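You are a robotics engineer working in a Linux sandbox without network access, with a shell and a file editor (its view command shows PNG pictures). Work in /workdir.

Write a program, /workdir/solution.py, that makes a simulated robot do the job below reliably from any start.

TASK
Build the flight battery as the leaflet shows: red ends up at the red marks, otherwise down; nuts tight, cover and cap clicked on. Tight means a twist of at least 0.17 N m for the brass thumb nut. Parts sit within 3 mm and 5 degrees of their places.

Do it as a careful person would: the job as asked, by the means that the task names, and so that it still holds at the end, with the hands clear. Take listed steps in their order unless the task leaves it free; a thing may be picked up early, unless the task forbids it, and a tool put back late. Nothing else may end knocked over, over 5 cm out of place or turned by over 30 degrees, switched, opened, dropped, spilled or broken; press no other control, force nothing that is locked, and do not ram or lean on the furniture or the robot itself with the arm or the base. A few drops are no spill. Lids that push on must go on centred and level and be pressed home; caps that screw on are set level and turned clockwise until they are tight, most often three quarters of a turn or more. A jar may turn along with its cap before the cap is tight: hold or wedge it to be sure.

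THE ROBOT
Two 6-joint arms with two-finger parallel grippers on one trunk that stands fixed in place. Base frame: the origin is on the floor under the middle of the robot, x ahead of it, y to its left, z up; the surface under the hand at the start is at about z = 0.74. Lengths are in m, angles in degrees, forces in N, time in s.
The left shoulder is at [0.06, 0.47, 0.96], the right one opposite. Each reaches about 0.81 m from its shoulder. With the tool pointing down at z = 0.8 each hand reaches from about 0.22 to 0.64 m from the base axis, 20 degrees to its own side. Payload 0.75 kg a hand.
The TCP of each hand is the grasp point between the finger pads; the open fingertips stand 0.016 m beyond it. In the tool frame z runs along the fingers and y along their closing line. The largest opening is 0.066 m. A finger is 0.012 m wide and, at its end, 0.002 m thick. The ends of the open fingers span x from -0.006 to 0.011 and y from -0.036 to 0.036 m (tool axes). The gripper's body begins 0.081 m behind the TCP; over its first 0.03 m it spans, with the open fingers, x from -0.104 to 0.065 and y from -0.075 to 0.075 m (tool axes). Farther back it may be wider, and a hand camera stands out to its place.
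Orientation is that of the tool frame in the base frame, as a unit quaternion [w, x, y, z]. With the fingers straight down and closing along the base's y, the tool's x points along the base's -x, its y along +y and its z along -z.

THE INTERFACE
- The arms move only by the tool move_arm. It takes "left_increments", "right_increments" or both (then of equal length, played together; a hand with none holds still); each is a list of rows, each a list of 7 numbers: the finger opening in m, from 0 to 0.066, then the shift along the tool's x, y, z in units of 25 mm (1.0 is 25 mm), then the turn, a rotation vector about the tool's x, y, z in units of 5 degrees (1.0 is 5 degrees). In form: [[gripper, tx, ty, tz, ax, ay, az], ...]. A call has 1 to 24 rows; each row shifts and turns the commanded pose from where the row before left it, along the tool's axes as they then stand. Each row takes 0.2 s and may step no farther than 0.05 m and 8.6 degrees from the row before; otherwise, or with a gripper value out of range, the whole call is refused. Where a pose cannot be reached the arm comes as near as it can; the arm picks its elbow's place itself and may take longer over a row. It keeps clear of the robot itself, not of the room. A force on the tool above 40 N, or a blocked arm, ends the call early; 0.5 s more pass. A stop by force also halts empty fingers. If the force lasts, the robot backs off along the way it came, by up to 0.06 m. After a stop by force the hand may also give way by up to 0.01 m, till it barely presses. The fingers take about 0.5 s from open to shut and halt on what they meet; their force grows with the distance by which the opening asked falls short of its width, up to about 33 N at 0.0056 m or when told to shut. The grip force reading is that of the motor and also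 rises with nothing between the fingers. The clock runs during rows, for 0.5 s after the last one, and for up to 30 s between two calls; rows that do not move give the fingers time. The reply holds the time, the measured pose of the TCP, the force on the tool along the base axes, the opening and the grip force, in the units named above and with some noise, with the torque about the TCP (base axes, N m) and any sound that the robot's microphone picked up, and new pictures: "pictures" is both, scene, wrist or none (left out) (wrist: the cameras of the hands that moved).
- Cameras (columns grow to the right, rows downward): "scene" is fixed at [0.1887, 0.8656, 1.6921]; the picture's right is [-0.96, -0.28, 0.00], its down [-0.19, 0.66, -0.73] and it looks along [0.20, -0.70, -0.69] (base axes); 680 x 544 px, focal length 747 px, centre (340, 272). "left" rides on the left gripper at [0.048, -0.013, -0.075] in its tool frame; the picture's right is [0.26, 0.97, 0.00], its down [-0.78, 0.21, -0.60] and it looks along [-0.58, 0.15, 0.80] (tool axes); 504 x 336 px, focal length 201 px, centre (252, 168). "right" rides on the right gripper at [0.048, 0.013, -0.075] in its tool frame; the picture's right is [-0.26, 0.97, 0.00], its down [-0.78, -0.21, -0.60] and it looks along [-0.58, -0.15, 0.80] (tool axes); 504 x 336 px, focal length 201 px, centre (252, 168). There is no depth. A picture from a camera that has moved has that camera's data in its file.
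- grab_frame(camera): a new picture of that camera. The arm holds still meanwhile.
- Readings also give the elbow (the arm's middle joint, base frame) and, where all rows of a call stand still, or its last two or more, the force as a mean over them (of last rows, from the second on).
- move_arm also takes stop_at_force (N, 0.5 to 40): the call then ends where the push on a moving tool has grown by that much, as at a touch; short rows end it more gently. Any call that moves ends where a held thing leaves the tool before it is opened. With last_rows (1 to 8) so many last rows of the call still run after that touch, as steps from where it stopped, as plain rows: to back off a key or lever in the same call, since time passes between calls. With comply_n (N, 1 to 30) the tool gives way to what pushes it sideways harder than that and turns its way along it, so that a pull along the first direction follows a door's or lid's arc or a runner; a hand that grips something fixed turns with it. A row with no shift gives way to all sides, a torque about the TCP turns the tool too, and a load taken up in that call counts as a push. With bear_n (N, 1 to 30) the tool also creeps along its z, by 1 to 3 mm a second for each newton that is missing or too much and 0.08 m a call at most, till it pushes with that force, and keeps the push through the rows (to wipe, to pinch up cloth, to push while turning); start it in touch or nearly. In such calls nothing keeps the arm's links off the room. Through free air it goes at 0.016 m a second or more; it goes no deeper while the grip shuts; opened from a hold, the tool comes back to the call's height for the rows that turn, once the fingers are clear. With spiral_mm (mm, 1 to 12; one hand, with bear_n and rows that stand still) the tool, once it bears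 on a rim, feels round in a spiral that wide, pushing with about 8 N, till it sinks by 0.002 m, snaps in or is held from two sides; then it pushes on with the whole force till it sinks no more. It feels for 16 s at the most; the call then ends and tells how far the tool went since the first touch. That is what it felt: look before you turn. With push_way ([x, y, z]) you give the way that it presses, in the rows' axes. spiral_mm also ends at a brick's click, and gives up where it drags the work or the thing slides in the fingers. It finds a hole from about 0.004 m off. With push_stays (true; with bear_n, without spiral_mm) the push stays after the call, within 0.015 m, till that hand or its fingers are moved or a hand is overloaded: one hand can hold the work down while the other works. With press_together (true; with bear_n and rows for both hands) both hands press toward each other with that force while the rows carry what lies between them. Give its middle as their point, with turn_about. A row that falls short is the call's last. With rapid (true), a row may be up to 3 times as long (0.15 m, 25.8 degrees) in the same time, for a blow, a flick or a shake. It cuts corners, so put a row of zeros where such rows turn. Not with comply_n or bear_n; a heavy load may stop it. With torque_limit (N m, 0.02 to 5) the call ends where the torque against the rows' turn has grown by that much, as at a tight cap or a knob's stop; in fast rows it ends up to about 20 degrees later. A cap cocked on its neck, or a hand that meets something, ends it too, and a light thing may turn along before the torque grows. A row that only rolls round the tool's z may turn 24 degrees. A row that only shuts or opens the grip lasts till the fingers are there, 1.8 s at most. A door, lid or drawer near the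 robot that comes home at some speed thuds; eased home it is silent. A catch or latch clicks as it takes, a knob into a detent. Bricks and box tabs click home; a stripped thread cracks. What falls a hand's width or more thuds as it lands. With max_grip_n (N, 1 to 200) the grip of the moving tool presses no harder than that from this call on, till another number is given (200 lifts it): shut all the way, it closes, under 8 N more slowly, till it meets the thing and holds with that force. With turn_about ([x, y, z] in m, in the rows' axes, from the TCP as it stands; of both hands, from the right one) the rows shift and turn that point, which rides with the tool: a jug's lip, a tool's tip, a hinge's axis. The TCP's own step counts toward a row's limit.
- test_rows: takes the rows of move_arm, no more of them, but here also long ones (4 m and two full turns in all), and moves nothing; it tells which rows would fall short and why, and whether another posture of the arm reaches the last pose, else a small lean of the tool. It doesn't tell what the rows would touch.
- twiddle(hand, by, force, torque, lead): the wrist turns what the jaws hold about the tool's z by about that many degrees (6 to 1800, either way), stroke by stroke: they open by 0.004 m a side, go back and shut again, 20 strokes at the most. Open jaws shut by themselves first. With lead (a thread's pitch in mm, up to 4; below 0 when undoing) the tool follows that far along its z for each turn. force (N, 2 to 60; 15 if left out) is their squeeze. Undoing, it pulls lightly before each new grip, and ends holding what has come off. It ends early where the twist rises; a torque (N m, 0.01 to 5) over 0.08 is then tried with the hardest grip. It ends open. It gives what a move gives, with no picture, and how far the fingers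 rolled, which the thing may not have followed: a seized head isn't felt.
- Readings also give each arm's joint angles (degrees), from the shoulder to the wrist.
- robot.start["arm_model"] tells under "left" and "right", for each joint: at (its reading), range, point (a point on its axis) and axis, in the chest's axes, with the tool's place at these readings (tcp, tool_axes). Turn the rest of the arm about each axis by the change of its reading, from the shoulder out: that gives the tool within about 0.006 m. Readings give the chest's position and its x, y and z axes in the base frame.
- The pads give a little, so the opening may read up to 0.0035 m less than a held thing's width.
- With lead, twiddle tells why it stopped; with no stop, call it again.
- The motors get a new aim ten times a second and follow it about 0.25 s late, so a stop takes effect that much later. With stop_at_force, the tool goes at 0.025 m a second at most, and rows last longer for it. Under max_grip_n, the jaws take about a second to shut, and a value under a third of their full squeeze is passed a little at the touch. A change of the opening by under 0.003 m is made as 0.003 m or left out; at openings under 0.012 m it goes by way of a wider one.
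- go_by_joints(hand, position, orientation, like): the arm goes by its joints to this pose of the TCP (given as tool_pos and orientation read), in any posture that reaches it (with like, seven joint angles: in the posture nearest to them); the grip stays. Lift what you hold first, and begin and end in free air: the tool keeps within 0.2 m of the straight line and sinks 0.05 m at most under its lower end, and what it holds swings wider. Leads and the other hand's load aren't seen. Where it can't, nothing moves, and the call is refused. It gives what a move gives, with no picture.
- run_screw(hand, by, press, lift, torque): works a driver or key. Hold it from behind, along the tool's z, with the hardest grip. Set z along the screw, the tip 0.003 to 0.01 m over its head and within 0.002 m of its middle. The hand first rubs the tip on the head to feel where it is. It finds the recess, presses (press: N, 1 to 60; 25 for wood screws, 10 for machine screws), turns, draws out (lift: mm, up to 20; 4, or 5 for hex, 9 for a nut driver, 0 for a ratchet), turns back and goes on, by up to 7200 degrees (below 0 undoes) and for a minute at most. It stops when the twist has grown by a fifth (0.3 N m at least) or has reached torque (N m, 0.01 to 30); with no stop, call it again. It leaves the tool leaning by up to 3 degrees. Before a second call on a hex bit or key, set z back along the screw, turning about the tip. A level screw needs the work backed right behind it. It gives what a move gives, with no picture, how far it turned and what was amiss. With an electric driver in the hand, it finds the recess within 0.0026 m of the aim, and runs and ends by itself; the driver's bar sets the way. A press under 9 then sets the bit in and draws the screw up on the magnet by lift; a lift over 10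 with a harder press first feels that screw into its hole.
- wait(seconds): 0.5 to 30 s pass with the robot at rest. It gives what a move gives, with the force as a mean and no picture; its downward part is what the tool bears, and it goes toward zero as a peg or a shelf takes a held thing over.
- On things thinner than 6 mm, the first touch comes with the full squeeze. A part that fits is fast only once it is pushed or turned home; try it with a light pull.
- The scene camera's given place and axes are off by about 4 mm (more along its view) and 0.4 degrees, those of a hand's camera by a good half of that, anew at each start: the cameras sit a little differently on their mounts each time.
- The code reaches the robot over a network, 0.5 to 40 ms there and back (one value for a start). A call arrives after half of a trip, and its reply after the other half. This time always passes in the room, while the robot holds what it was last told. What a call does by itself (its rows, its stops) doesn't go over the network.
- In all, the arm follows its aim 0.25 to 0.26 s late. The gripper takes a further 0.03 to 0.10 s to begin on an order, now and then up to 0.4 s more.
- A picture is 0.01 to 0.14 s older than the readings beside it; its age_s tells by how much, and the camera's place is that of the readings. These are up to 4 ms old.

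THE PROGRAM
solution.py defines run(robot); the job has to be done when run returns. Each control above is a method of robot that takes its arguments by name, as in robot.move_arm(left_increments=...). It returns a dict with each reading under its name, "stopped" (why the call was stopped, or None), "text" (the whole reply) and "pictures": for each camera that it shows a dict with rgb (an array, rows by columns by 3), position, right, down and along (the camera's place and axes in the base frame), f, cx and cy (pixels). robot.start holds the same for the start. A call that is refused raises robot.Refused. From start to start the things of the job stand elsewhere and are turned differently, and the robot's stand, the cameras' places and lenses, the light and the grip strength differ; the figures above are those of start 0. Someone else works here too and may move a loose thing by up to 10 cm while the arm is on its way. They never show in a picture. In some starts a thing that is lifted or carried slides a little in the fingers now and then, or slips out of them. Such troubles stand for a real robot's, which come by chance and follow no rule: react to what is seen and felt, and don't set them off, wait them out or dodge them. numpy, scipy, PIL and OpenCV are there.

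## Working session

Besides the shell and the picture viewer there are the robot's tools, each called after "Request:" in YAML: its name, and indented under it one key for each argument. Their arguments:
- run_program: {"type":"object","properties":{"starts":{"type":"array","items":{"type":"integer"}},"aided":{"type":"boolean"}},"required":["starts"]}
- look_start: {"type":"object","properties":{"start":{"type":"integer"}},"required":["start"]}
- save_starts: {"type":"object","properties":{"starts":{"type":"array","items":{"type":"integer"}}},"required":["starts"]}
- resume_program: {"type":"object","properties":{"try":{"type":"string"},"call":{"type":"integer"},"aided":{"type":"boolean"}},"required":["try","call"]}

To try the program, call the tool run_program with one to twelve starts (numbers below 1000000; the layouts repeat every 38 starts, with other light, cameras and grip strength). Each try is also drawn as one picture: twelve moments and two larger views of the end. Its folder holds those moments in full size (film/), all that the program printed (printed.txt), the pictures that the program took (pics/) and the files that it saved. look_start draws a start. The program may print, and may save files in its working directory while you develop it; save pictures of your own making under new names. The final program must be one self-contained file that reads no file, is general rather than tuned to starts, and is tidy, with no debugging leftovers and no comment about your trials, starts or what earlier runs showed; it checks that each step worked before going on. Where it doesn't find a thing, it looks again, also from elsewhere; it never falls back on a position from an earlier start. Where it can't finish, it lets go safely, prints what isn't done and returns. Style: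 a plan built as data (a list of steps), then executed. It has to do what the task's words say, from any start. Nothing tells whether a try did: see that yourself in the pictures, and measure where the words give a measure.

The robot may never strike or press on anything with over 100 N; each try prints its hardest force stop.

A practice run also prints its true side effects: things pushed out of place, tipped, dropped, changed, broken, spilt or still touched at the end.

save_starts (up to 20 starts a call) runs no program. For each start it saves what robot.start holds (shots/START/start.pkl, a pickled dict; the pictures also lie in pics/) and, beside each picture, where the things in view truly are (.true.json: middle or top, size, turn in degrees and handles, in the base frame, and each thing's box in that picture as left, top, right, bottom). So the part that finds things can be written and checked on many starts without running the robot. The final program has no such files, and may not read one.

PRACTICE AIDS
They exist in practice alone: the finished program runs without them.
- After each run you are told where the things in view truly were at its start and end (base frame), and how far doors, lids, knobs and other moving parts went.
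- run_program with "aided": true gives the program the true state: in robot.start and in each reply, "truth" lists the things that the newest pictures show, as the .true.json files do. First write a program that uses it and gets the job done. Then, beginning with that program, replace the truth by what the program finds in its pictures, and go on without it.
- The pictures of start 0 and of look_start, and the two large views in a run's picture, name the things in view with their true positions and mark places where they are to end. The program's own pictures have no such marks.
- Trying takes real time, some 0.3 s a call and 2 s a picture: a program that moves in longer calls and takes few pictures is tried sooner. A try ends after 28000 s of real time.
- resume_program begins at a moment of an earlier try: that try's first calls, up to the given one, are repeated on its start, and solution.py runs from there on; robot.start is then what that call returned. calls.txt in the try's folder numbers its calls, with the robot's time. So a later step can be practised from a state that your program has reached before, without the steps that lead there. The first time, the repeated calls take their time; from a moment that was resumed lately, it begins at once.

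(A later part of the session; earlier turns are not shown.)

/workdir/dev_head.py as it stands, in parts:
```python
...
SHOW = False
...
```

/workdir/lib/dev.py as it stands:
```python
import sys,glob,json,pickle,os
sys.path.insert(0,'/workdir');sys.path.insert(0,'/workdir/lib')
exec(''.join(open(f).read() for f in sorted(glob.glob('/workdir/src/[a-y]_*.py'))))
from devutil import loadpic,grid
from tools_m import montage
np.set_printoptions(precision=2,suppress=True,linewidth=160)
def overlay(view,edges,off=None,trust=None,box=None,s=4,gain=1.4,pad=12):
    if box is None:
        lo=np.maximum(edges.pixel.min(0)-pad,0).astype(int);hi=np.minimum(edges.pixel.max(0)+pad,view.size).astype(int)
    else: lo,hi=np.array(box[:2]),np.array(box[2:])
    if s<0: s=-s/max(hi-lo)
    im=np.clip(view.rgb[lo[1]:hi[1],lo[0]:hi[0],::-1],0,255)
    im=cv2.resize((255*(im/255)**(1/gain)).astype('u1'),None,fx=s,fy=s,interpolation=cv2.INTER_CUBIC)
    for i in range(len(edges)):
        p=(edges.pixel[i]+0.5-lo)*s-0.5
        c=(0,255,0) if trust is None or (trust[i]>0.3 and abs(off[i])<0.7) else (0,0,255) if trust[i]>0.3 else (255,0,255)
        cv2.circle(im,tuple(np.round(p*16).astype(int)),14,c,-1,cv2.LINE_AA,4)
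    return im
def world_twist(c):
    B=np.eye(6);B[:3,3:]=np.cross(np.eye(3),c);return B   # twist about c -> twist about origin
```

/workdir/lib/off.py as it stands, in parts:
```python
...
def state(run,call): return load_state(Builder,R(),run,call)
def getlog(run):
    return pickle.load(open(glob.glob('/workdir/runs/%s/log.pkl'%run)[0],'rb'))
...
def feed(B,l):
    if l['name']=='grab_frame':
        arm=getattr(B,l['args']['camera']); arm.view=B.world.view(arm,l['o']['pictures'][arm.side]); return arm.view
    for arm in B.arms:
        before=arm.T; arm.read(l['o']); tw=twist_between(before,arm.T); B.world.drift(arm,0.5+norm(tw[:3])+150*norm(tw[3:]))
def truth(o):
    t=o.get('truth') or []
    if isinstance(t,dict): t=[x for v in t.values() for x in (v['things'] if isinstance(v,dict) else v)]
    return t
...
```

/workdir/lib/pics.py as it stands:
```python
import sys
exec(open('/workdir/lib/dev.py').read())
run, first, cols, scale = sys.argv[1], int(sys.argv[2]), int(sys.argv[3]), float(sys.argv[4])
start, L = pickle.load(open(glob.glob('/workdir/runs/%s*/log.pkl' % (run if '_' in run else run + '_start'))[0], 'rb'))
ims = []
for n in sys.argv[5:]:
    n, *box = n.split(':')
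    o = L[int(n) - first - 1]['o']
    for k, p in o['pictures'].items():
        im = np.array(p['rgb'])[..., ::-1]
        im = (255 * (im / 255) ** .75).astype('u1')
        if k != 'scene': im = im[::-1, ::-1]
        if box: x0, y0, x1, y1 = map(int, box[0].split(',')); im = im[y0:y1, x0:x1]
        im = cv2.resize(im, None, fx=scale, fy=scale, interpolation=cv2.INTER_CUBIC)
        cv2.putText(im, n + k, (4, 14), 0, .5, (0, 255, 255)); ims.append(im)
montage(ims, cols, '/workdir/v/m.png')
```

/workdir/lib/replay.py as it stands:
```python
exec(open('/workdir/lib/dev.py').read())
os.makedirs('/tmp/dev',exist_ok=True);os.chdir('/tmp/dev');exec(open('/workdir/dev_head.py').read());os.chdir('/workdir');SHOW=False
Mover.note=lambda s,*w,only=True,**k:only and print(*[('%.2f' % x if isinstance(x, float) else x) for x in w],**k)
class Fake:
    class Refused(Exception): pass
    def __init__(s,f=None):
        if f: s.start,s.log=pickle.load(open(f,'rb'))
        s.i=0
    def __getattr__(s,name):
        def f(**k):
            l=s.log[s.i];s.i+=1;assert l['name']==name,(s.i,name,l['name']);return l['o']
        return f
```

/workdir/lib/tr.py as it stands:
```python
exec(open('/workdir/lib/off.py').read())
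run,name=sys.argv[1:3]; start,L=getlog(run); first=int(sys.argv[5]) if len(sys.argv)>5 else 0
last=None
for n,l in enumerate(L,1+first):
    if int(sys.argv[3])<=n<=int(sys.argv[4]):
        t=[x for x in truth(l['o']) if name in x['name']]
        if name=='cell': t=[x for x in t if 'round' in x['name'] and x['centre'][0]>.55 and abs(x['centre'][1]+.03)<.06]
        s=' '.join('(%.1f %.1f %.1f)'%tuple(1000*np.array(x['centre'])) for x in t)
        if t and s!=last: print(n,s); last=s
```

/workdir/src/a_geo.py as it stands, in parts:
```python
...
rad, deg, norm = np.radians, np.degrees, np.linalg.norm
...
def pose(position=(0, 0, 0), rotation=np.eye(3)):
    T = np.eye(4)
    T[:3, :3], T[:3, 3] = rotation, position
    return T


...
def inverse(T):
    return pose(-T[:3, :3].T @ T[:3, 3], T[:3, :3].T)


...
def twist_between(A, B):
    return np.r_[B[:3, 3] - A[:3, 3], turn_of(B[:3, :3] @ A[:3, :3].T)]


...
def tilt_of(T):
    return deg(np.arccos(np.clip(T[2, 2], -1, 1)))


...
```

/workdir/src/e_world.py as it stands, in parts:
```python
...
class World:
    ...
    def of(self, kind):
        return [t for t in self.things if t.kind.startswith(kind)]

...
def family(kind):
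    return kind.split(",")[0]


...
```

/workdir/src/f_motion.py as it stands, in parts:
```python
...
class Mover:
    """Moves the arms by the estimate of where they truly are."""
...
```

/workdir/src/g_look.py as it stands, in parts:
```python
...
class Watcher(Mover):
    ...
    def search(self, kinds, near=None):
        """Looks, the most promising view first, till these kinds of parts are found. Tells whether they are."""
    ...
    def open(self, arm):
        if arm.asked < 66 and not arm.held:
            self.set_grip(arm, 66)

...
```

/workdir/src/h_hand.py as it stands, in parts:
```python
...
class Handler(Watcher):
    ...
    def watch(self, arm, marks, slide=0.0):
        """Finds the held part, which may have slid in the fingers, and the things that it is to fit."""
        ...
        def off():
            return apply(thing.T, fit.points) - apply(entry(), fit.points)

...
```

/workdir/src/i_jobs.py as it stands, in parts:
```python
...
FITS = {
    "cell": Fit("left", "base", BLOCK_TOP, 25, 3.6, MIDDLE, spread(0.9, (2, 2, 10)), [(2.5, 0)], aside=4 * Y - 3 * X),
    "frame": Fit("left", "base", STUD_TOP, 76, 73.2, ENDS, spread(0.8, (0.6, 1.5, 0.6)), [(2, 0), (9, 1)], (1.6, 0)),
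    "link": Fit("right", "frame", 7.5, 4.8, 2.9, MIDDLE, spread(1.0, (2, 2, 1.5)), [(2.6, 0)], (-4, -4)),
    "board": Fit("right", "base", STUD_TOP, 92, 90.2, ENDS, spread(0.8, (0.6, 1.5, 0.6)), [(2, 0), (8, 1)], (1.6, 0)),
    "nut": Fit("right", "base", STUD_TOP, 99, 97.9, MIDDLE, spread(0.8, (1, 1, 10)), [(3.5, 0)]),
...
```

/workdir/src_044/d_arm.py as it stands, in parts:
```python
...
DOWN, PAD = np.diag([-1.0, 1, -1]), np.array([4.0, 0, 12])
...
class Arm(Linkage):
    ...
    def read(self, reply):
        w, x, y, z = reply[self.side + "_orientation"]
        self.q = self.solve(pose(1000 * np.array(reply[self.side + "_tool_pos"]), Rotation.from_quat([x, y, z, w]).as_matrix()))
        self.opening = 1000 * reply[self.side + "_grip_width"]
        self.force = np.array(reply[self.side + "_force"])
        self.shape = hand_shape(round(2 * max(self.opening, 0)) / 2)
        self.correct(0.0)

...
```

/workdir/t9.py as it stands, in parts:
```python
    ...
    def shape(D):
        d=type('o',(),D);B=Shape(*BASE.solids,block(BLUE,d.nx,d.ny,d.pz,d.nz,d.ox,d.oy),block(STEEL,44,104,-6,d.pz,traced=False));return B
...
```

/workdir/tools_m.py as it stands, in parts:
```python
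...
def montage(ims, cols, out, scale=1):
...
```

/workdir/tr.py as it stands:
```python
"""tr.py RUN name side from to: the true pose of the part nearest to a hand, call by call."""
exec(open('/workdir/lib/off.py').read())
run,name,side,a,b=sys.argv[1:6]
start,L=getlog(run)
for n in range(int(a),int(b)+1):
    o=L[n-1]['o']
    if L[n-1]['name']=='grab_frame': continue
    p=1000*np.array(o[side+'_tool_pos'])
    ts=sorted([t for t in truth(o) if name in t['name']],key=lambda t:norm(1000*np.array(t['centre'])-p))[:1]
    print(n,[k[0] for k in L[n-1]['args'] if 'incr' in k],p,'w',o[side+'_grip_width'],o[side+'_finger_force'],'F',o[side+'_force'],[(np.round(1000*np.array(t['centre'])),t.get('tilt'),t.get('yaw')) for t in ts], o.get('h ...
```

```bash
cd /workdir && cat > t.py <<'E'
exec(open('/workdir/lib/off.py').read())
os.makedirs('/tmp/fit',exist_ok=True)
for f in glob.glob('/tmp/fit/*'): os.remove(f)
run=sys.argv[1]; st=int(sys.argv[2]); upto=int(sys.argv[3]); k=int(sys.argv[4])
start,L=getlog(run)
B=state(run,st); W=B.world
for a in B.arms: a.read([l for l in L[:st] if l['name']!='grab_frame'][-1]['o'])
os.chdir('/tmp/fit'); SHOW=True
views=[]
for n in range(st,upto):
    FIRST=n+1
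    v=feed(B,L[n])
    if v is not None:
        views.append(v)
        if len(views)==2:
            it=iter(views); B.picture=lambda arm: next(it)
            B.watch(B.right,[W.of('frame')[0]],1.0 if k else 0); k=0; views=[]
fs=sorted(glob.glob('/tmp/fit/*link*'))
montage([cv2.copyMakeBorder(im,0,400-im.shape[0],0,400-im.shape[1],0) for im in [cv2.resize(i,None,fx=min(1,400/max(i.shape)),fy=min(1,400/max(i.shape))) for i in map(cv2.imread,fs)]],4,'/workdir/v/m.png')
E
python3 t.py 045_start27 394 403 1
```

```text
watch right frame 0.84; watch left frame 0.75; link 1.00 [True, True] 0.66 0.57 [ 1.37 -0.   -1.82] [ 1.59 -1.88 -0.14]
watch right frame 0.79; watch left frame 0.77; link 0 [True, True] 0.71 0.61 [ 0.12  0.09 -0.23] [ 0.02  0.26 -0.59]
```

View /workdir/v/m.png

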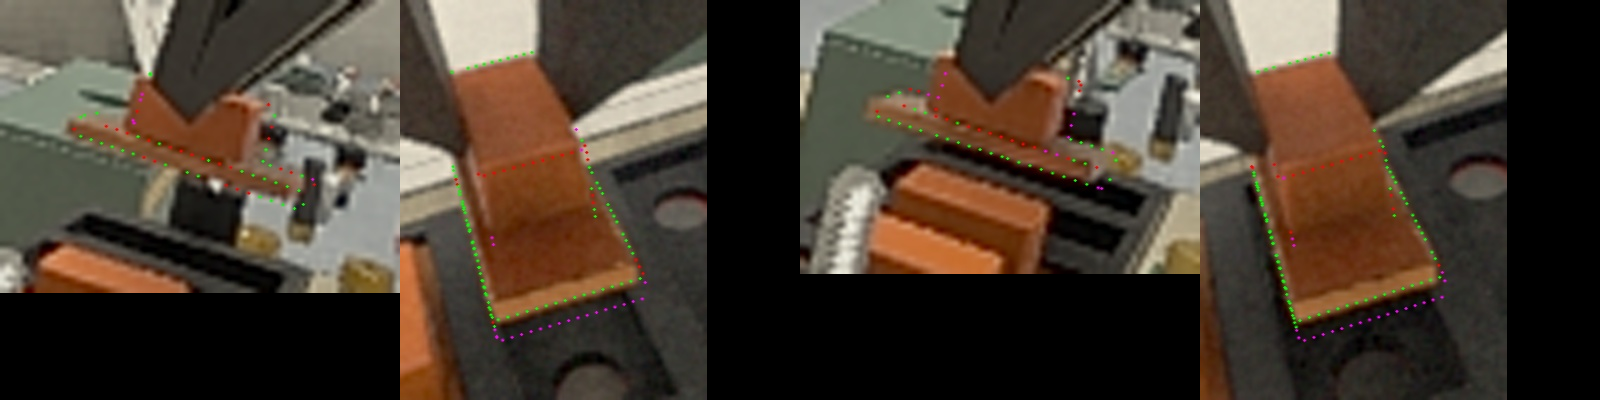

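```bash
cd /workdir && cat src/c_view.py
```

```text
# ------------------------------------------------------------------ pictures

RANDOM = np.random.default_rng(0)
EDGE_NOISE = 0.9


def cast(bodies, eye, rays):
    """Depth, expected colour and index of the body that each ray meets first (-1: none)."""
    depth = np.full(len(rays), np.inf)
    colour = np.tile(BEIGE, (len(rays), 1))
    owner = np.full(len(rays), -1)
    for k, body in enumerate(bodies):
        to = apply(body.T, body.shape.middle) - eye
        rows = np.flatnonzero(to @ to - np.maximum(rays @ to, 0) ** 2 < body.shape.radius ** 2)
        if not len(rows):
            continue
        start, ways = apply(inverse(body.T), eye), rays[rows] @ body.T[:3, :3]
        for solid in body.shape.solids:
            t, wall = solid.hit(start, ways)
            first = np.flatnonzero(t < depth[rows])
            top = start[2] + t[first] * ways[first, 2] > solid.span[1] - 1e-3
            shade = np.where(wall[first], 0.35, np.where(top, 1.0, 0.7))
            depth[rows[first]], owner[rows[first]] = t[first], k
            colour[rows[first]] = shade[:, None] * solid.colour
    return depth, colour, owner


def contrast(a, b):
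    """The part of the steps from colours a to b that holds in any light, and whether they have such a part."""
    sizes, grey = norm([a, b], axis=2), unit(unit(a + 10) + unit(b + 10))
    light = ((b - a) * grey).sum(1, keepdims=True) * grey
    step = b - a - light * np.clip(2.3 - sizes.max(0) / sizes.min(0), 0, 0.9)[:, None]
    firm = norm(step, axis=1) > 25
    return np.where(firm[:, None], step, b - a), firm


def coloured(look, colours):
    """Which of the colours are those of a look."""
    hsv = cv2.cvtColor(np.array(colours, np.float32).reshape(-1, 1, 3), cv2.COLOR_RGB2HSV).reshape(colours.shape)
    low, high = np.transpose([look.hue, look.saturation, look.brightness])
    return ((low <= hsv) & (hsv <= high)).all(-1)


class Edges:
    """Points on model edges that a picture should show, with the colour step across each."""

    def __init__(self, **columns):
        self.__dict__.update(columns)

    def __len__(self):
        return len(self.point)

    def __getitem__(self, rows):
        return Edges(**{name: column[rows] for name, column in self.__dict__.items()})


class View:
    """A picture, with the pose T of its camera (x right, y down, z ahead)."""

    def __init__(self, picture):
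        self.rgb = np.array(picture["rgb"], np.float32)
        self.f, self.centre = picture["f"], np.array([picture["cx"], picture["cy"]]) - 0.5
        axes = Rotation.from_matrix(np.c_[picture["right"], picture["down"], picture["along"]])
        self.T = pose(1000 * np.array(picture["position"]), axes.as_matrix())
        self.size = np.array(self.rgb.shape[1::-1])
        self.slopes = {}

    @property
    def eye(self):
        return self.T[:3, 3]

    def project(self, points):
        local = (points - self.eye) @ self.T[:3, :3]
        return np.where(local[..., 2:] > 5, local[..., :2] / np.maximum(local[..., 2:], 5), 99) * self.f + self.centre

    def rays(self, pixels):
        return unit(np.c_[(pixels - self.centre) / self.f, np.ones(len(pixels))] @ self.T[:3, :3].T)

    def inside(self, pixels, margin=3):
        return ((pixels >= margin) & (pixels <= self.size - 1 - margin)).all(-1)

    def on_level(self, pixels, z):
        rays = self.rays(pixels)
        return self.eye + rays * ((z - self.eye[2]) / np.minimum(rays[:, 2:], -0.02))

    def sample(self, pixels, image=None, mode=cv2.INTER_LINEAR):
        where = np.ascontiguousarray(pixels, np.float32).reshape(len(pixels), -1, 2)
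        found = cv2.remap(self.rgb if image is None else image, where, None, mode, borderMode=cv2.BORDER_REPLICATE)
        return found.reshape(pixels.shape[:-1] + (-1,))

    def silhouette(self, bodies):
        """Mask of the pixels that these bodies cover."""
        mask = np.zeros(self.rgb.shape[:2], np.uint8)
        for body in bodies:
            for solid in body.shape.solids:
                points = apply(body.T, solid.corners)
                pixels = self.project(points[(points - self.eye) @ self.T[:3, 2] > 6])
                if len(pixels) > 2:
                    cv2.fillConvexPoly(mask, cv2.convexHull(np.clip(pixels, -3000, 3000).astype(np.int32)), 1)
        return mask

    def balance(self, bodies, gain):
        """Scales the colours so that the bare table is beige; the old gain serves if little of it shows."""
        grid = np.array([(x, y, TABLE) for x in range(300, 700, 12) for y in range(-380, 340, 12)], float)
        pixels = self.project(grid)
        pixels = pixels[self.inside(pixels)].astype(int)
        pixels = pixels[self.silhouette(bodies)[pixels[:, 1], pixels[:, 0]] == 0]
        colours = self.rgb[pixels[:, 1], pixels[:, 0]]
        if len(colours) > 40:
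            gain = BEIGE / np.median(colours[colours.sum(1) > 0.7 * np.percentile(colours.sum(1), 80)], axis=0)
        self.rgb *= gain
        return gain

    def flow(self, points):
        """How the pixels of points move with a twist about the origin of the base frame."""
        R = self.T[:3, :3]
        local = (points - self.eye) @ R
        g = self.f / local[:, 2, None, None] * (R.T[:2] - (local[:, :2] / local[:, 2:])[:, :, None] * R[:, 2])
        return np.concatenate([g, np.cross(points[:, None], g)], axis=2)

    def trace(self, body, others, spacing=2.0):
        """The edges of a body that are neither hidden nor crowded by other edges."""
        bodies = [body] + others
        eye = apply(inverse(body.T), self.eye)
        rows = np.vstack([s.outline(eye) for s in body.shape.solids if s.traced])
        point = apply(body.T, rows[:, :3])
        pixel = self.project(point)
        run = self.project(point + rows[:, 3:] @ body.T[:3, :3].T) - pixel
        length = norm(run, axis=1) * self.inside(pixel)
        edges = Edges(point=point, pixel=pixel, normal=unit(run)[:, ::-1] * (1, -1))
        edges = edges[np.diff(np.floor(np.cumsum(length) / spacing), prepend=0) > 0]
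        way = edges.point - self.eye
        edges = edges[cast(bodies, self.eye, unit(way))[0] > norm(way, axis=1) - 0.7]
        sides = np.array([-0.4, 0.4, -1.8, 1.8])[:, None, None] * edges.normal + edges.pixel
        depth, colour, owner = (a.reshape(4, len(edges), *a.shape[1:])
                                for a in cast(bodies, self.eye, self.rays(sides.reshape(-1, 2))))
        edges.step, edges.firm = contrast(colour[2], colour[3])
        edges.outward = (owner[2] == 0) * 1.0 - (owner[3] == 0)
        size = norm(edges.step, axis=1)
        clean = (np.abs(((colour[:2] - colour[2:]) * unit(edges.step)).sum(2)) < 0.5 * size).all(0)
        hand = np.array([False] + [b.kind == "hand" for b in others] + [False])[owner]
        screened = hand & ((depth < norm(edges.point - self.eye, axis=1) + 2) | (body.kind not in VIVID))
        return edges[clean & ~screened.any(0) & (owner == 0).any(0) & (size > 12)]

    def response(self, edges, pixels, blur):
        """How well the picture shows each edge at the given pixels (edges by trials by 2), 0 to 1."""
        if blur not in self.slopes:
            soft = cv2.GaussianBlur(self.rgb, (0, 0), blur)
            self.slopes[blur] = [cv2.Sobel(soft, -1, *d, ksize=1, scale=0.5) for d in ((1, 0), (0, 1))]
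        gx, gy = (np.einsum("nmc,nc->nm", self.sample(pixels, s), unit(edges.step)) for s in self.slopes[blur])
        nx, ny = edges.normal.T[:, :, None]
        across = gx * nx + gy * ny - 0.7 * np.abs(gy * nx - gx * ny)
        expected = norm(edges.step, axis=1)[:, None] / (2.5 * np.hypot(blur, 1.0))
        return np.tanh(np.maximum(across, 0) / (0.6 * expected))

    def measure(self, edges, reach):
        """Offset of each edge in the picture along its normal (pixels), and the trust in it."""
        offsets = np.arange(-reach - 2, reach + 2.01, 0.5)
        along = edges.normal[:, ::-1] * (1, -1)
        spots = edges.pixel[:, None] + offsets[:, None] * edges.normal[:, None]
        profile = sum(self.sample(spots + k * along[:, None], mode=cv2.INTER_CUBIC) for k in (-0.7, 0, 0.7)) / 3
        slope, linear = (np.einsum("nkc,nc->nk", p[:, 2:] - p[:, :-2], unit(edges.step))
                         for p in (profile, np.maximum(profile, 0) ** 1.8))
        offsets = offsets[1:-1]
        peaks = (slope[:, 1:-1] >= slope[:, :-2]) & (slope[:, 1:-1] > slope[:, 2:])
        favour = np.exp(-0.5 * (offsets[1:-1] / reach) ** 2) * (np.abs(offsets[1:-1]) <= reach)
        best = (slope[:, 1:-1] * peaks * favour).argmax(1) + 1
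        rows = np.arange(len(edges))
        height = slope[rows, best] * peaks[rows, best - 1]
        linear = linear * (np.abs(offsets - offsets[best, None]) <= 2)
        lobe = np.maximum(linear - 0.4 * linear.max(1, keepdims=True), 0)
        offset = lobe @ offsets / np.maximum(lobe.sum(1), 1e-6)
        trust = np.clip(height / (0.08 * norm(edges.step, axis=1) + 3) - 0.5, 0, 1)
        return offset, trust * (np.abs(offsets[best]) <= reach)

    def search(self, body, others, S):
        """Tries poses of a body, spread by the covariance S. Gives the best score and that pose."""
        edges = self.trace(body, others, 3.0)
        if len(edges) < 10:
            return 0.0, body.T
        edges = edges[::1 + len(edges) // 150]
        root = np.linalg.cholesky(S)
        flow = self.flow(edges.point) @ twist_at(body.T[:3, 3]) @ root
        _, swing, ways = np.linalg.svd(np.einsum("nk,nkj->nj", edges.normal, flow) / len(edges) ** 0.5, False)
        best, limit = np.zeros((1, 6)), np.inf
        for blur in (5.0, 3.0, 1.7, 1.0):
            if blur > 1 and (swing[0] < blur / 1.5 or 4 * blur > np.ptp(edges.pixel, axis=0).max()):
                continue
            count = 1500 if limit > swing[0] > 2 * blur else 400
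            jumps = RANDOM.normal(size=(count, 6)) * np.minimum(1.2, limit / np.maximum(swing, 1e-9)) @ ways
            trials = np.vstack([best, best[np.arange(count) % len(best)] + jumps])
            pixels = edges.pixel[:, None] + (flow @ trials.T).transpose(0, 2, 1)
            score = self.response(edges, pixels, blur).mean(0) - 0.004 * (trials ** 2).sum(1)
            best, limit = trials[np.argsort(-score)[:5]], blur / 3
        return score.max(), nudged(body.T, root @ best[0])

    def refine(self, body, others, expected, S):
        """Moves a body onto its edges, held by a prior. Gives the share of them found and the new covariance."""
        prior = np.diag(np.r_[np.zeros(6), 0.2 ** -2])
        prior[:6, :6] = np.linalg.inv(S)
        for reach in (3.0, 2.0, 1.5):
            edges = self.trace(body, others)
            if len(edges) < 14:
                return None, S
            offset, trust = self.measure(edges, reach)
            flow = self.flow(edges.point) @ twist_at(body.T[:3, 3])
            J = np.c_[np.einsum("nk,nkj->nj", edges.normal, flow), edges.outward]
            pull, change = prior @ np.r_[twist_between(expected, body.T), 0], np.zeros(7)
            for width in (1.0, 0.5, 0.33, 0.33):
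                weight = trust / (1 + ((offset - J @ change) / (width * reach)) ** 2) / EDGE_NOISE ** 2
                H = J.T @ (weight[:, None] * J) + prior
                change = np.linalg.solve(H, J.T @ (weight * offset) - pull)
            body.T = nudged(body.T, change[:6])
        self.fitted = edges, offset - J @ change, trust  # dev
        found = (trust > 0.3) & (np.abs(offset - J @ change) < 0.8)
        return np.average(found, weights=np.where(edges.firm, 1, 0.25)), np.linalg.inv(H)[:6, :6]

    def bare(self, body, others):
        """Share of a body that lies in the picture and is not hidden by the others."""
        points = apply(body.T, body.shape.points[::1 + len(body.shape.points) // 150])
        way = points - self.eye
        return np.mean(self.inside(self.project(points)) & (cast(others, self.eye, unit(way))[0] > norm(way, axis=1) - 3))

    def surface(self, body, others):
        """Seen and expected colours on a grid over what shows of a body, and those points in its axes."""
        pixels = self.project(apply(body.T, body.shape.points))
        low, high = np.clip([pixels.min(0), pixels.max(0)], 1, self.size - 2)
        pixels = np.stack(np.meshgrid(*np.linspace(low, high, 30).T), -1).reshape(-1, 2)
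        rays = self.rays(pixels)
        depth, colour, owner = cast([body] + others, self.eye, rays)
        own = owner == 0
        return self.sample(pixels)[own], colour[own], apply(inverse(body.T), self.eye + rays[own] * depth[own, None])

    def likeness(self, body, others):
        """Share of what should show in a body's own colour that does."""
        seen, expected, _ = self.surface(body, others)
        due = coloured(LOOKS[body.kind], expected) if len(seen) else []
        return coloured(LOOKS[body.kind], seen[due]).mean() if any(due) else 0.0

    def blobs(self, look, others, bounds):
        """Middles of the patches of a part's colour, as they lie at its height within the bounds."""
        (x0, x1), (y0, y1) = bounds
        grid = np.stack(np.meshgrid(np.arange(x0, x1, 2.0), np.arange(y0, y1, 2.0), [TABLE + look.height]), -1)[:, :, 0]
        pixels = self.project(grid)
        covered = cv2.dilate(self.silhouette(others), np.ones((5, 5), np.uint8))
        mask = (self.inside(pixels) & (unit(grid - self.eye)[..., 2] < -0.42) & coloured(look, self.sample(pixels))
                & (self.sample(pixels, covered, cv2.INTER_NEAREST)[..., 0] == 0))
        mask = cv2.morphologyEx(mask.astype(np.uint8), cv2.MORPH_OPEN, np.ones((2, 2), np.uint8))
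        count, labels = cv2.connectedComponents(cv2.dilate(mask, np.ones((1 + look.gap // 2,) * 2, np.uint8)))
        patches = sorted((grid[(labels == k) & (mask > 0)] for k in range(1, count)), key=len, reverse=True)
        return [np.mean(cv2.boxPoints(cv2.minAreaRect(p[:, :2].astype(np.float32))), axis=0)
                for p in patches if look.area[0] <= 4 * len(p) <= look.area[1]]
```

```bash
cd /workdir && python3 - <<'E'
exec(open('/workdir/lib/off.py').read())
start,L=getlog('045_start60')
for n in range(398,413):
    o=L[n-1]['o']
    if L[n-1]['name']!='grab_frame': print(n,o['right_joint angles'],o['right_force'],o['right_tool_pos'],o['left_tool_pos'])
E
cat bench.py | head -40; ls cases | head
```

```text
399 [44.3, 57.9, 0.0, 39.6, -17.8, 57.6, 48.1] [-11.6, -10.5, 4.2] [0.5744, -0.04, 0.8565] [0.5522, 0.0827, 0.9041]
400 [44.3, 57.9, 0.0, 39.6, -17.6, 58.1, 47.7] [-6.6, -6.5, 5.0] [0.5732, -0.0411, 0.8553] [0.5523, 0.0826, 0.9047]
401 [44.3, 58.1, 0.0, 39.7, -17.5, 57.8, 47.9] [-5.8, -6.4, 5.8] [0.5732, -0.0408, 0.8538] [0.5522, 0.0824, 0.9052]
402 [44.3, 58.1, 0.0, 39.7, -17.3, 57.8, 48.0] [9.6, 9.6, 7.2] [0.5726, -0.0406, 0.8526] [0.5522, 0.082, 0.9059]
403 [44.1, 56.9, 0.0, 40.0, -16.6, 58.0, 47.6] [17.8, 17.4, -1.5] [0.5723, -0.0403, 0.8635] [0.5521, 0.0819, 0.9062]
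406 [42.2, 65.8, 0.0, 19.5, -9.0, 72.7, 40.6] [-12.4, -10.6, 0.2] [0.5771, -0.0405, 0.8703] [0.5521, 0.082, 0.9064]
409 [42.2, 66.1, 0.0, 19.2, -8.6, 72.6, 40.7] [2.2, 1.4, 3.6] [0.5772, -0.0391, 0.8687] [0.552, 0.0819, 0.9067]
410 [42.3, 66.5, 0.0, 21.7, -8.7, 70.7, 40.9] [6.4, 6.1, 10.7] [0.5753, -0.0397, 0.8508] [0.5519, 0.0817, 0.9071]
411 [42.2, 66.1, 0.0, 20.2, -8.3, 72.4, 41.0] [-27.3, -25.3, 7.1] [0.5747, -0.04, 0.8619] [0.5519, 0.0817, 0.9072]
412 [42.2, 66.3, 0.0, 19.6, -8.3, 72.7, 40.7] [10.7, 8.9, -2.1] [0.5751, -0.0398, 0.8636] [0.5522, 0.0814, 0.9078]
exec(open('lib/cases.py').read())
rng=np.random.default_rng(1)
C=load_cases(keep=lambda c:c['share'] is not None and c['caller']!='adopt' and c['body'][0]!='hand' and not (c['run'].endswith('start6') and c['n']>232))
G=collections.defaultdict(list)
for c in C:
    k=(c['body'][0].split(',')[0], 'own' if c['held']==c['side'] else 'held' if c['held'] else 'placed' if c['placed'] else 'loose')
    if len(sys.argv)<3 or k[0] in sys.argv[2]: G[k].append(c)
for k in sorted(G)[int(sys.argv[1])::2]:
    cs=G[k][::1+len(G[k])//40]; R_=[]
    for c in cs:
        v,b,o,share,tw=refit(c)
        old=c['cam']@c['after']; d=twist_between(old,b.T)
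        c2=dict(c); k0,T,x=c['body']; a=rng.uniform(0,7); c2['body']=(k0,shifted(T,16*np.array([np.cos(a),np.sin(a),0])),x)
        neg=refit(c2)[3]
        R_.append((c['share'],np.nan if share is None else share,norm(d[:3]) if c['result'] else np.nan,neg or 0))
    R_=np.array(R_); P=lambda x,p:np.nanpercentile(x,p)
    print('%-16s'%' '.join(k),'old',P(R_[:,0],[0,10,50]),'new',P(R_[:,1],[0,10,50]),'moved',P(R_[:,2],[50,90]),'neg',P(R_[:,3],[50,90,100]))
039_start0.pkl
039_start1.pkl
039_start10.pkl
039_start11.pkl
039_start12.pkl
039_start3.pkl
039_start4.pkl
039_start5.pkl
039_start6.pkl
039_start7.pkl
```

```bash
cd /workdir && awk '/STATE left thumb nut/{p=1} p' runs/045_start49/notes.txt | cut -c1-170 | grep -v "settle" | head -60; python3 tr.py 045_start49 cover right 505 545 | cut -c1-200
```

```text
544 STATE left thumb nut
544 choose nut 0.04
544 fetch cover right 0.55
544 to [ 550. -270.  740.] -10.76
547 gone cover 0.09 14.30
547 TROUBLE right thumb nut the cover is not where it was
547 choose nut 0.69
547 hold 0.69 [ 0.    0.   11.92] 40.00
551 gone nut 0.02 3.37
551 TROUBLE right thumb nut the nut is not where it was
555 look right [ 615. -300.  900.] 121 ['cover']
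555 choose nut 0.69
555 hold 0.69 [ 0.    0.   11.92] 40.00
558 seen 0.70 [ 736.51 -340.74  740.13]
562 dipped [1.89 1.37 3.97]
566 dipped [ 3.21 -0.93  3.38]
571 dipped [2.47 1.06 3.02]
572 TROUBLE right thumb nut the fingers do not get round the nut
572 choose nut 0.72
572 hold 0.72 [ 0.    0.   11.92] 40.00
575 seen 0.72 [ 735.79 -340.61  740.27]
579 dipped [5.41 0.7  4.49]
584 dipped [ 2.12 -0.39  3.66]
588 dipped [ 3.76 -1.73  2.92]
589 TROUBLE right thumb nut the fingers do not get round the nut
589 choose nut 0.73
589 hold 0.73 [ 0.    0.   11.92] 40.00
593 seen 0.72 [ 735.83 -340.55  740.4 ]
597 dipped [ 4.08 -0.11  2.75]
601 dipped [2.14 1.06 2.14]
605 dipped [ 1.38 -1.61  1.95]
606 TROUBLE right thumb nut the fingers do not get round the nut
606 choose nut 0.73
606 hold 0.73 [ 0.    0.   11.92] 40.00
609 seen 0.72 [ 735.71 -340.71  740.51]
613 dipped [ 2.24 -0.15  2.11]
619 dipped [2.35 0.28 2.47]
624 dipped [2.7  1.2  1.97]
625 TROUBLE right thumb nut the fingers do not get round the nut
625 STATE end
505 ['r'] [570.2 -29.9 873. ] w 0.0178 24.9 F [-9.7, -7.0, 1.2] []  
508 ['r'] [570.2 -29.1 867.4] w 0.0178 25.5 F [16.3, 13.6, -2.6] []  
509 ['r'] [570.6 -29.4 867.9] w 0.0267 0.1 F [9.5, 8.2, -3.1] []  
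510 ['r'] [569.8 -29.7 898.2] w 0.0267 0.0 F [1.0, 0.4, -5.3] []  
513 ['r'] [571.6 -29.9 903.8] w 0.0399 0.1 F [7.8, 5.9, -3.0] []  
514 [] [571.4 -30.3 903.4] w 0.0399 0.0 F [-5.2, -2.8, -1.8] []  
515 ['r'] [ 478.1 -295.7  911.2] w 0.0399 0.1 F [13.9, 3.2, -1.0] []  
516 ['r'] [ 429.6 -345.6  791.7] w 0.0399 0.1 F [-7.5, -1.1, 2.9] []  
518 ['r'] [ 429.9 -345.6  778.7] w 0.0399 0.1 F [-6.3, -1.3, 4.0] []  
520 ['r'] [ 433.8 -344.9  775.2] w 0.0399 0.1 F [-4.4, -1.2, 2.9] []  
521 ['r'] [ 433.9 -344.6  775.2] w 0.0399 0.0 F [-4.9, -0.7, 2.5] []  
522 ['r'] [ 432.5 -345.7  775.8] w 0.0399 0.1 F [-4.7, -0.1, 1.8] []  
523 ['r'] [ 427.3 -345.7  765.5] w 0.0399 0.0 F [-5.6, 0.1, 3.5] []  
524 ['r'] [ 431.2 -345.5  761.4] w 0.0399 0.1 F [-7.8, 0.2, 3.0] []  
525 ['r'] [ 429.5 -345.7  760.4] w 0.0399 0.2 F [3.8, 0.7, 0.5] []  
527 ['r'] [ 429.3 -345.6  760.4] w 0.0238 24.7 F [2.2, 0.5, 1.0] []  
528 ['r'] [ 430.9 -345.7  786.5] w 0.0238 24.8 F [9.8, 0.7, -5.7] []  
529 ['l'] [ 430.7 -345.8  787.4] w 0.0238 24.7 F [8.5, 0.6, -6.4] []  
530 ['r'] [ 524.7 -209.8  933.3] w 0.0238 25.0 F [-9.5, -4.5, -1.5] []  
531 ['r'] [566.6  35.5 900.1] w 0.0238 25.0 F [-4.3, -3.5, 2.8] []  
532 ['l'] [566.3  35.6 899. ] w 0.0238 25.6 F [-4.8, -3.8, 2.7] []  
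535 ['r'] [567.1  32.3 883.4] w 0.0238 25.1 F [0.8, 1.0, 3.1] []  
538 ['r'] [565.7  32.8 881.3] w 0.0238 24.9 F [-10.3, -8.2, 0.5] []  
539 ['r'] [565.6  32.1 869.8] w 0.0238 24.6 F [-13.3, -10.7, 1.6] []  
540 ['r'] [566.1  32.8 867.2] w 0.0238 25.0 F [-2.8, -2.5, 5.3] []  
541 ['r'] [565.7  32.3 865.3] w 0.0337 0.2 F [-2.5, -4.6, 2.1] []  
542 ['r'] [565.2  32.2 894.4] w 0.0337 0.1 F [1.5, 0.0, -5.6] []  
545 ['r'] [565.2  32.6 895.8] w 0.0657 0.1 F [3.3, 3.4, -4.0] []  
```

```bash
cd /workdir && python3 - <<'E'
exec(open('/workdir/lib/off.py').read())
start,L=getlog('045_start49')
last=None
for n,l in enumerate(L,1):
    for t in truth(l['o']):
        if 'cover' in t['name']:
            k=(tuple(t['centre']),t.get('yaw'),t.get('tilt'))
            if k!=last: print(n,l['name'],k,l['o'].get('heard'),l['o'].get('right_tool_pos'))
            last=k
for n in range(543,560):
    o=L[n-1]['o']; print(n,L[n-1]['name'],o.get('right_tool_pos'),o.get('right_force'),o.get('heard'))
E
python3 lib/pics.py 045_start49 0 2 1.4 547 551 555 558
```

```text
543 grab_frame None None None
544 grab_frame None None None
545 move_arm [0.5652, 0.0326, 0.8958] [3.3, 3.4, -4.0] None
546 move_arm [0.6431, -0.3016, 0.8573] [-18.2, -2.5, 0.2] None
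547 grab_frame None None None
548 move_arm [0.645, -0.3015, 0.8567] [2.7, 1.2, 2.3] None
549 go_by_joints [0.6453, -0.3019, 0.8561] [3.7, 0.4, -1.8] None
550 move_arm [0.737, -0.3332, 0.809] [-9.6, -2.7, 8.9] None
551 grab_frame None None None
552 move_arm [0.7372, -0.3355, 0.8062] [4.1, -0.4, 6.9] None
553 move_arm [0.7372, -0.3354, 0.806] [2.1, 1.3, 6.6] None
554 move_arm [0.6151, -0.3002, 0.8988] [2.5, 0.3, 1.2] None
555 grab_frame None None None
556 move_arm [0.614, -0.3007, 0.9001] [-17.9, -6.3, -2.0] None
557 move_arm [0.7318, -0.3361, 0.7954] [-6.2, -1.6, 3.3] None
558 grab_frame None None None
559 move_arm [0.7296, -0.3348, 0.7803] [-0.7, -1.0, 3.9] None
```

View /workdir/v/m.png

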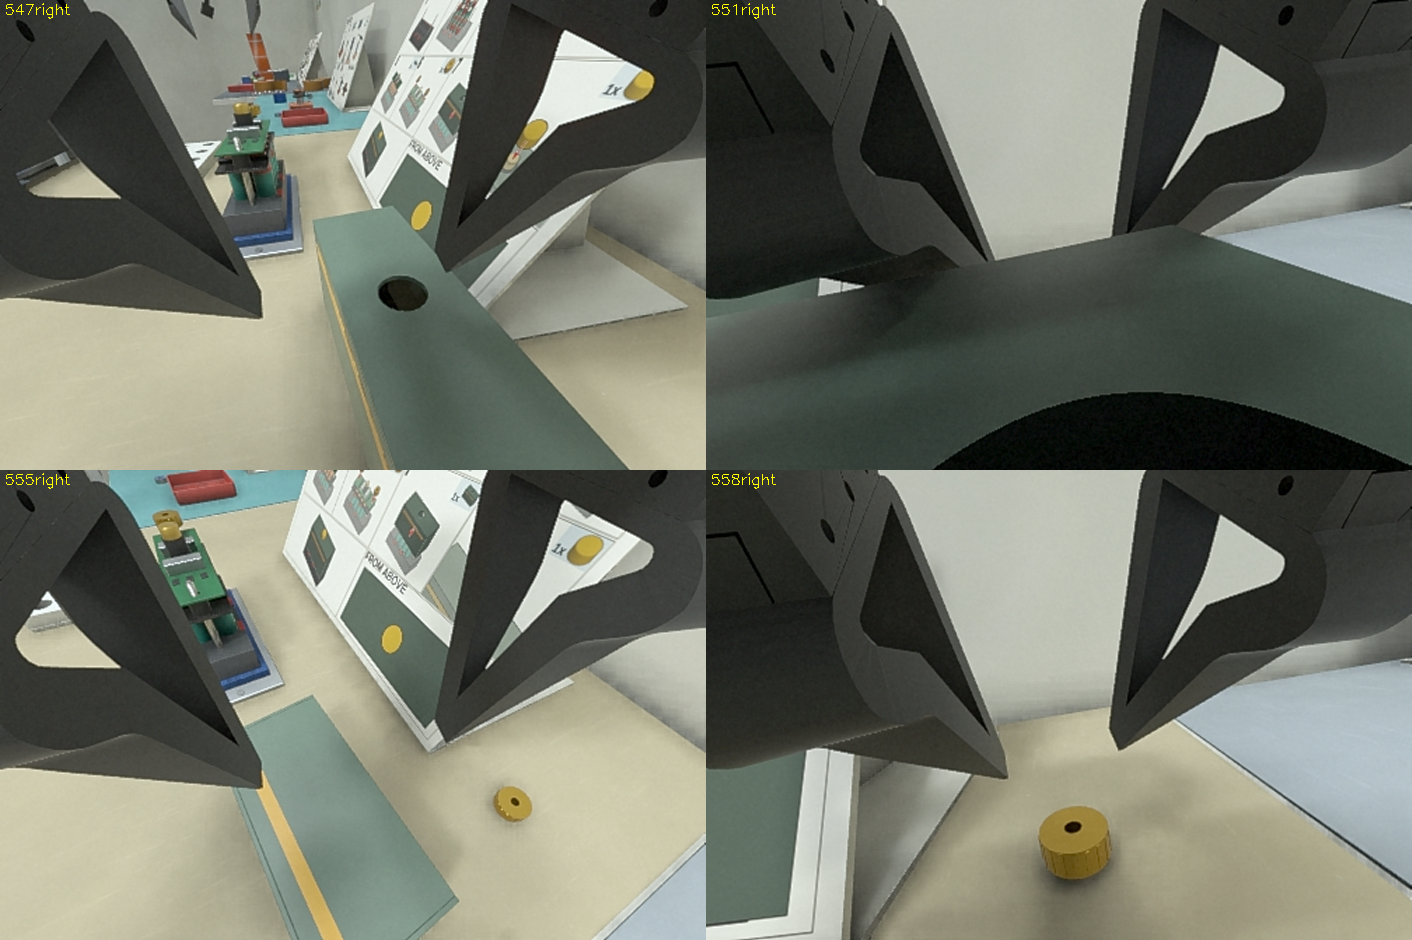

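```bash
cd /workdir && cat > moved.py <<'E'
exec(open('/workdir/lib/off.py').read())
import re
for d in sorted(glob.glob('runs/04[0-245-9]_start*')+glob.glob('runs/05*_start*')):
    if len(sys.argv)>1 and sys.argv[1] not in d: continue
    run=d[5:]
    ev=[l.strip() for l in open(d+'/notes.txt') if re.search(r'^\d+ (gone|forget)',l)]
    if not ev: continue
    start,L=getlog(run); prev=None; out=[]
    for n,l in enumerate(L,1):
        o=l['o']
        if l['name']=='grab_frame' or not truth(o): continue
        cur=[(t['name'],1000*np.array(t['centre'])) for t in truth(o)]; hands=[1000*np.array(o[s+'_tool_pos']) for s in('left','right')]
        if prev and [c[0] for c in cur]==[c[0] for c in prev[0]]:
            for (k,a),(_,b) in zip(prev[0],cur):
                if norm(a-b)>12 and abs(a[2]-b[2])<3 and a[2]<790 and min(norm(h-a) for h in prev[1])>45:
                    out.append('call %d %s by %d, hand %d->%d'%(n,k,norm(a-b),min(norm(h-a) for h in prev[1]),min(norm(h-a) for h in hands)))
        prev=cur,hands
    print(run,[' '.join(e.split()[:3]) for e in ev],out)
E
python3 moved.py
```

```text
040_start3 ['68 forget nut'] []
040_start5 ['68 forget nut', '115 forget nut', '143 forget nut', '203 forget nut', '274 forget nut'] []
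040_start6 ['89 forget nut'] []
040_start9 ['527 gone board'] ['call 342 link frame by 19, hand 65->82', 'call 526 balance board by 68, hand 205->63', 'call 528 balance board by 31, hand 94->91']
041_start14 ['247 gone cell,'] []
041_start15 ['27 forget nut', '393 gone cell,'] []
041_start16 ['467 gone frame'] ['call 418 link frame by 138, hand 69->205']
041_start4 ['183 gone cell,', '235 gone cell,'] []
041_start5 ['143 gone cell,'] ['call 231 round cell by 15, hand 155->153']
042_start15 ['28 forget nut', '454 forget nut', '533 forget nut'] []
042_start17 ['645 gone nut'] []
042_start18 ['818 gone cover'] ['call 817 battery cover by 77, hand 200->103']
044_start20 ['353 gone link'] ['call 104 copper link by 98, hand 158->84']
044_start26 ['807 gone cover'] ['call 298 link frame by 124, hand 62->184']
044_start27 ['964 gone cap'] []
044_start38 ['489 gone board'] ['call 319 link frame by 82, hand 61->141', 'call 488 balance board by 50, hand 59->45']
044_start53 ['832 gone cover'] []
045_start23 ['899 gone cap'] []
045_start25 ['25 forget nut', '916 gone cap'] []
045_start49 ['547 gone cover', '551 gone nut'] ['call 311 link frame by 14, hand 63->71']
045_start53 ['821 gone cover'] []
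045_start55 ['31 forget nut'] ['call 352 link frame by 34, hand 61->82']
045_start65 ['915 gone cap'] []
```

```bash
cd /workdir && cat > linkfit.py <<'E'
"""Replays the first two watches of every held link; prints the shift from the grip as taken and the shares."""
exec(open('/workdir/lib/off.py').read())
import re, multiprocessing as mp
exec(os.environ.get('PATCH',''))
KIND=os.environ.get('KIND','link')
def one(run):
    start,L=getlog(run); out=[]
    for st in map(int,re.findall(r'(\d+) STATE lifted',open('runs/%s/notes.txt'%run).read())):
        B=state(run,st); W=B.world; arm=[a for a in B.arms if a.held][0]
        if family(arm.held.kind)!=KIND: continue
        for a in B.arms: a.read([l for l in L[:st] if l['name']!='grab_frame'][-1]['o'])
        views=[];k=0;t=arm.held;r0=t.rest.copy(); Mover.note=lambda *a,**k:None; sh=[]
        for n in range(st,st+14):
            v=feed(B,L[n])
            if v is not None:
                views.append(v)
                if len(views)==2:
                    it=iter(views); B.picture=lambda arm: next(it)
                    try: B.watch(arm,[W.of(FITS[KIND].on)[0]],0 if k else 1.0)
                    except Trouble: pass
                    sh+=[v.share or 0 for v in views]; k+=1; views=[]
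                    if k==2: break
        if k==2:
            tw=twist_between(r0,t.rest); out.append(np.r_[tilt_of(inverse(r0)@pose(rotation=DOWN)),tw[:3],deg(tw[3:]),sh])
    return out
if __name__=='__main__':
    runs=[d[5:] for d in sorted(glob.glob('runs/%s_start*'%sys.argv[1]))]
    with mp.Pool(2) as p: R=np.array(sum(p.map(one,runs),[]))
    R=R[np.argsort(R[:,0])]
    if len(sys.argv)>2: print(R)
    print(len(R),'mean',R.mean(0),'\nrms',np.sqrt((R[:,1:7]**2).mean(0)),'>1.5mm',(norm(R[:,1:4],axis=1)>1.5).sum(),'low share',(R[:,7:]<0.55).sum(0))
E
export OMP_NUM_THREADS=1; time python3 linkfit.py 045 v
```

```text
[[25.39  0.77  0.19 -2.04  0.47 -2.65 -0.67  0.73  0.63  0.81  0.58]
 [29.72  0.69  0.08 -0.51  0.08  0.29 -0.03  0.73  0.98  0.87  0.75]
 [29.81  1.8  -0.04 -1.88  1.3  -2.67 -0.45  0.69  0.58  0.69  0.53]
 [29.86  0.57 -0.03 -0.77  0.72  1.78  0.04  0.96  0.76  0.87  0.72]
 [29.88  0.13  0.   -0.05  0.78  0.92  0.04  0.89  0.88  0.93  0.76]
 [29.96  0.65 -0.01 -0.72 -0.39  1.06  0.42  0.83  0.82  0.9   0.82]
 [29.99  1.66  0.17 -2.82  1.35 -1.77 -0.48  0.68  0.46  0.71  0.55]
 [30.01  1.49 -0.02 -2.72  0.61 -2.12 -0.44  0.6   0.6   0.64  0.55]
 [30.03  1.42  0.1  -2.48  0.78 -2.02 -0.37  0.73  0.55  0.75  0.58]
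 [30.17 -0.22 -0.01 -0.45  0.52  0.14  0.34  0.72  0.72  0.72  0.91]
 [30.18  0.78 -0.09 -1.18  1.04 -3.3  -0.46  0.67  0.64  0.73  0.53]
 [30.36  1.2   0.01 -2.47  1.31 -2.57 -0.37  0.65  0.53  0.72  0.53]
 [34.39  0.92 -0.17 -1.07  0.95 -3.61 -0.92  0.71  0.65  0.73  0.38]
 [34.92  0.52  0.26 -0.49 -0.94  0.82  0.37  0.46  0.78  0.85  0.78]
 [34.97  0.63 -0.19 -1.3   1.17 -3.56 -0.8   0.68  0.49  0.74  0.49]
 [35.1   1.24 -0.   -2.15  1.04 -3.05 -0.23  0.63  0.5   0.75  0.58]
 [35.16  1.46  0.1  -0.22  0.94 -3.39 -0.9   0.67  0.45  0.74  0.38]
 [39.29 -0.24 -0.19  0.18 -0.5   0.13 -0.09  0.92  0.73  0.93  0.86]
 [39.84 -0.44 -0.13 -0.4   1.02 -4.38 -0.02  0.63  0.44  0.58  0.3 ]
 [39.99 -0.09 -0.36 -0.24 -1.06 -4.4  -0.96  0.62  0.59  0.61  0.4 ]
 [40.12  0.2  -0.08 -0.42  0.42 -4.54 -0.23  0.62  0.6   0.59  0.54]
 [40.17 -0.17  0.09 -0.8  -0.54  0.87  0.5   0.9   0.84  0.92  0.89]
 [44.64  0.08  0.06 -1.24  0.46  1.06  0.61  0.88  0.81  0.89  0.76]
 [44.65  0.07 -0.27 -0.55  0.85  0.75  0.4   0.84  0.67  0.91  0.67]
 [44.66 -0.03 -0.52 -0.83  0.66  0.48  0.79  0.9   0.81  0.84  0.7 ]
 [44.72 -0.01 -0.23 -0.84  1.2   0.4   0.65  0.88  0.87  0.86  0.86]
 [44.72 -0.17  0.06 -0.29 -0.62  0.22  0.27  0.95  0.8   0.93  0.4 ]
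 [44.78  0.33 -0.06 -0.83  0.68  0.59  0.02  0.92  0.82  0.93  0.58]
 [44.84 -0.15 -0.34 -0.46  1.58  0.37  0.53  0.94  0.8   0.84  0.89]
 [44.91  0.16 -0.12 -0.82  0.72  0.45  0.93  0.88  0.85  0.87  0.86]
 [44.96  0.1  -0.35 -0.66  0.34  0.81  0.61  0.88  0.47  0.84  0.61]
 [45.01  0.05 -0.09 -1.04  0.26  0.87  0.5   0.82  0.88  0.8   0.93]
 [45.02 -2.12 -0.19 -0.31 -0.34 -4.36 -0.34  0.8   0.49  0.81  0.46]
 [45.04  0.12 -0.26 -0.83  0.91  0.61  0.67  0.9   0.83  0.86  0.93]
 [45.05  0.13 -0.1  -1.31 -0.07  0.94  0.17  0.86  0.83  0.92  0.94]
 [45.1  -0.52 -0.12 -0.74  0.51  0.88  0.16  0.79  0.94  0.89  0.66]
 [45.14 -0.48 -0.02 -0.59 -0.16  0.47  0.37  0.96  0.9   0.93  0.41]
 [49.5  -0.01  0.05 -1.18  0.42  0.47 -0.02  0.7   0.62  0.91  0.67]
 [49.97 -0.03  0.34 -1.09  0.11  0.24  0.73  0.65  0.51  0.89  0.76]
 [50.    1.61 -0.3   0.42  0.99  0.5   0.57  0.45  0.8   0.89  0.87]
 [50.    0.14 -0.15 -0.77  0.41  0.45  0.07  0.83  0.67  0.86  0.63]
 [50.02  1.08 -0.6  -0.34  2.41 -4.74 -2.15  0.58  0.33  0.58  0.71]
 [50.11  0.58 -0.31 -0.36  2.12 -4.7  -1.16  0.68  0.62  0.57  0.71]
 [50.14 -0.11 -0.04 -0.77 -0.11 -0.01  0.67  0.7   0.73  0.81  0.86]
 [50.2  -0.06  0.01 -0.99  0.44  0.43  0.05  0.77  0.74  0.87  0.75]
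 [50.21 -0.45 -0.08 -0.66  0.23 -0.24 -0.05  0.79  0.53  0.9   0.51]
 [50.23 -0.13  0.11 -0.74  0.21  0.79  0.99  0.8   0.88  0.92  0.82]
 [52.88  0.61  0.08 -1.54 -0.62  0.63  0.81  0.92  0.86  0.91  0.88]
 [52.9   2.53 -0.22  0.02  0.91  1.13  0.68  0.52  0.62  0.87  0.53]
 [52.96 -0.38 -0.57  0.37  1.11 -0.22  0.38  0.82  0.53  0.86  0.5 ]
 [54.66  0.25 -0.25 -1.23  0.81  0.67  1.03  0.82  0.79  0.89  0.85]
 [55.06  0.38 -0.17 -1.26  0.27  0.25  0.22  0.72  0.82  0.81  0.94]
 [55.08  0.28 -0.28 -1.27 -0.34  0.22  0.07  0.64  0.81  0.85  0.64]]
53 mean [42.01  0.36 -0.1  -0.9   0.52 -0.71  0.07  0.76  0.69  0.82  0.67] 
rms [0.83 0.22 1.15 0.87 2.08 0.62] >1.5mm 11 low share [ 3 13  0 16]
real	0m29.624s
user	0m55.976s
sys	0m1.068s
```

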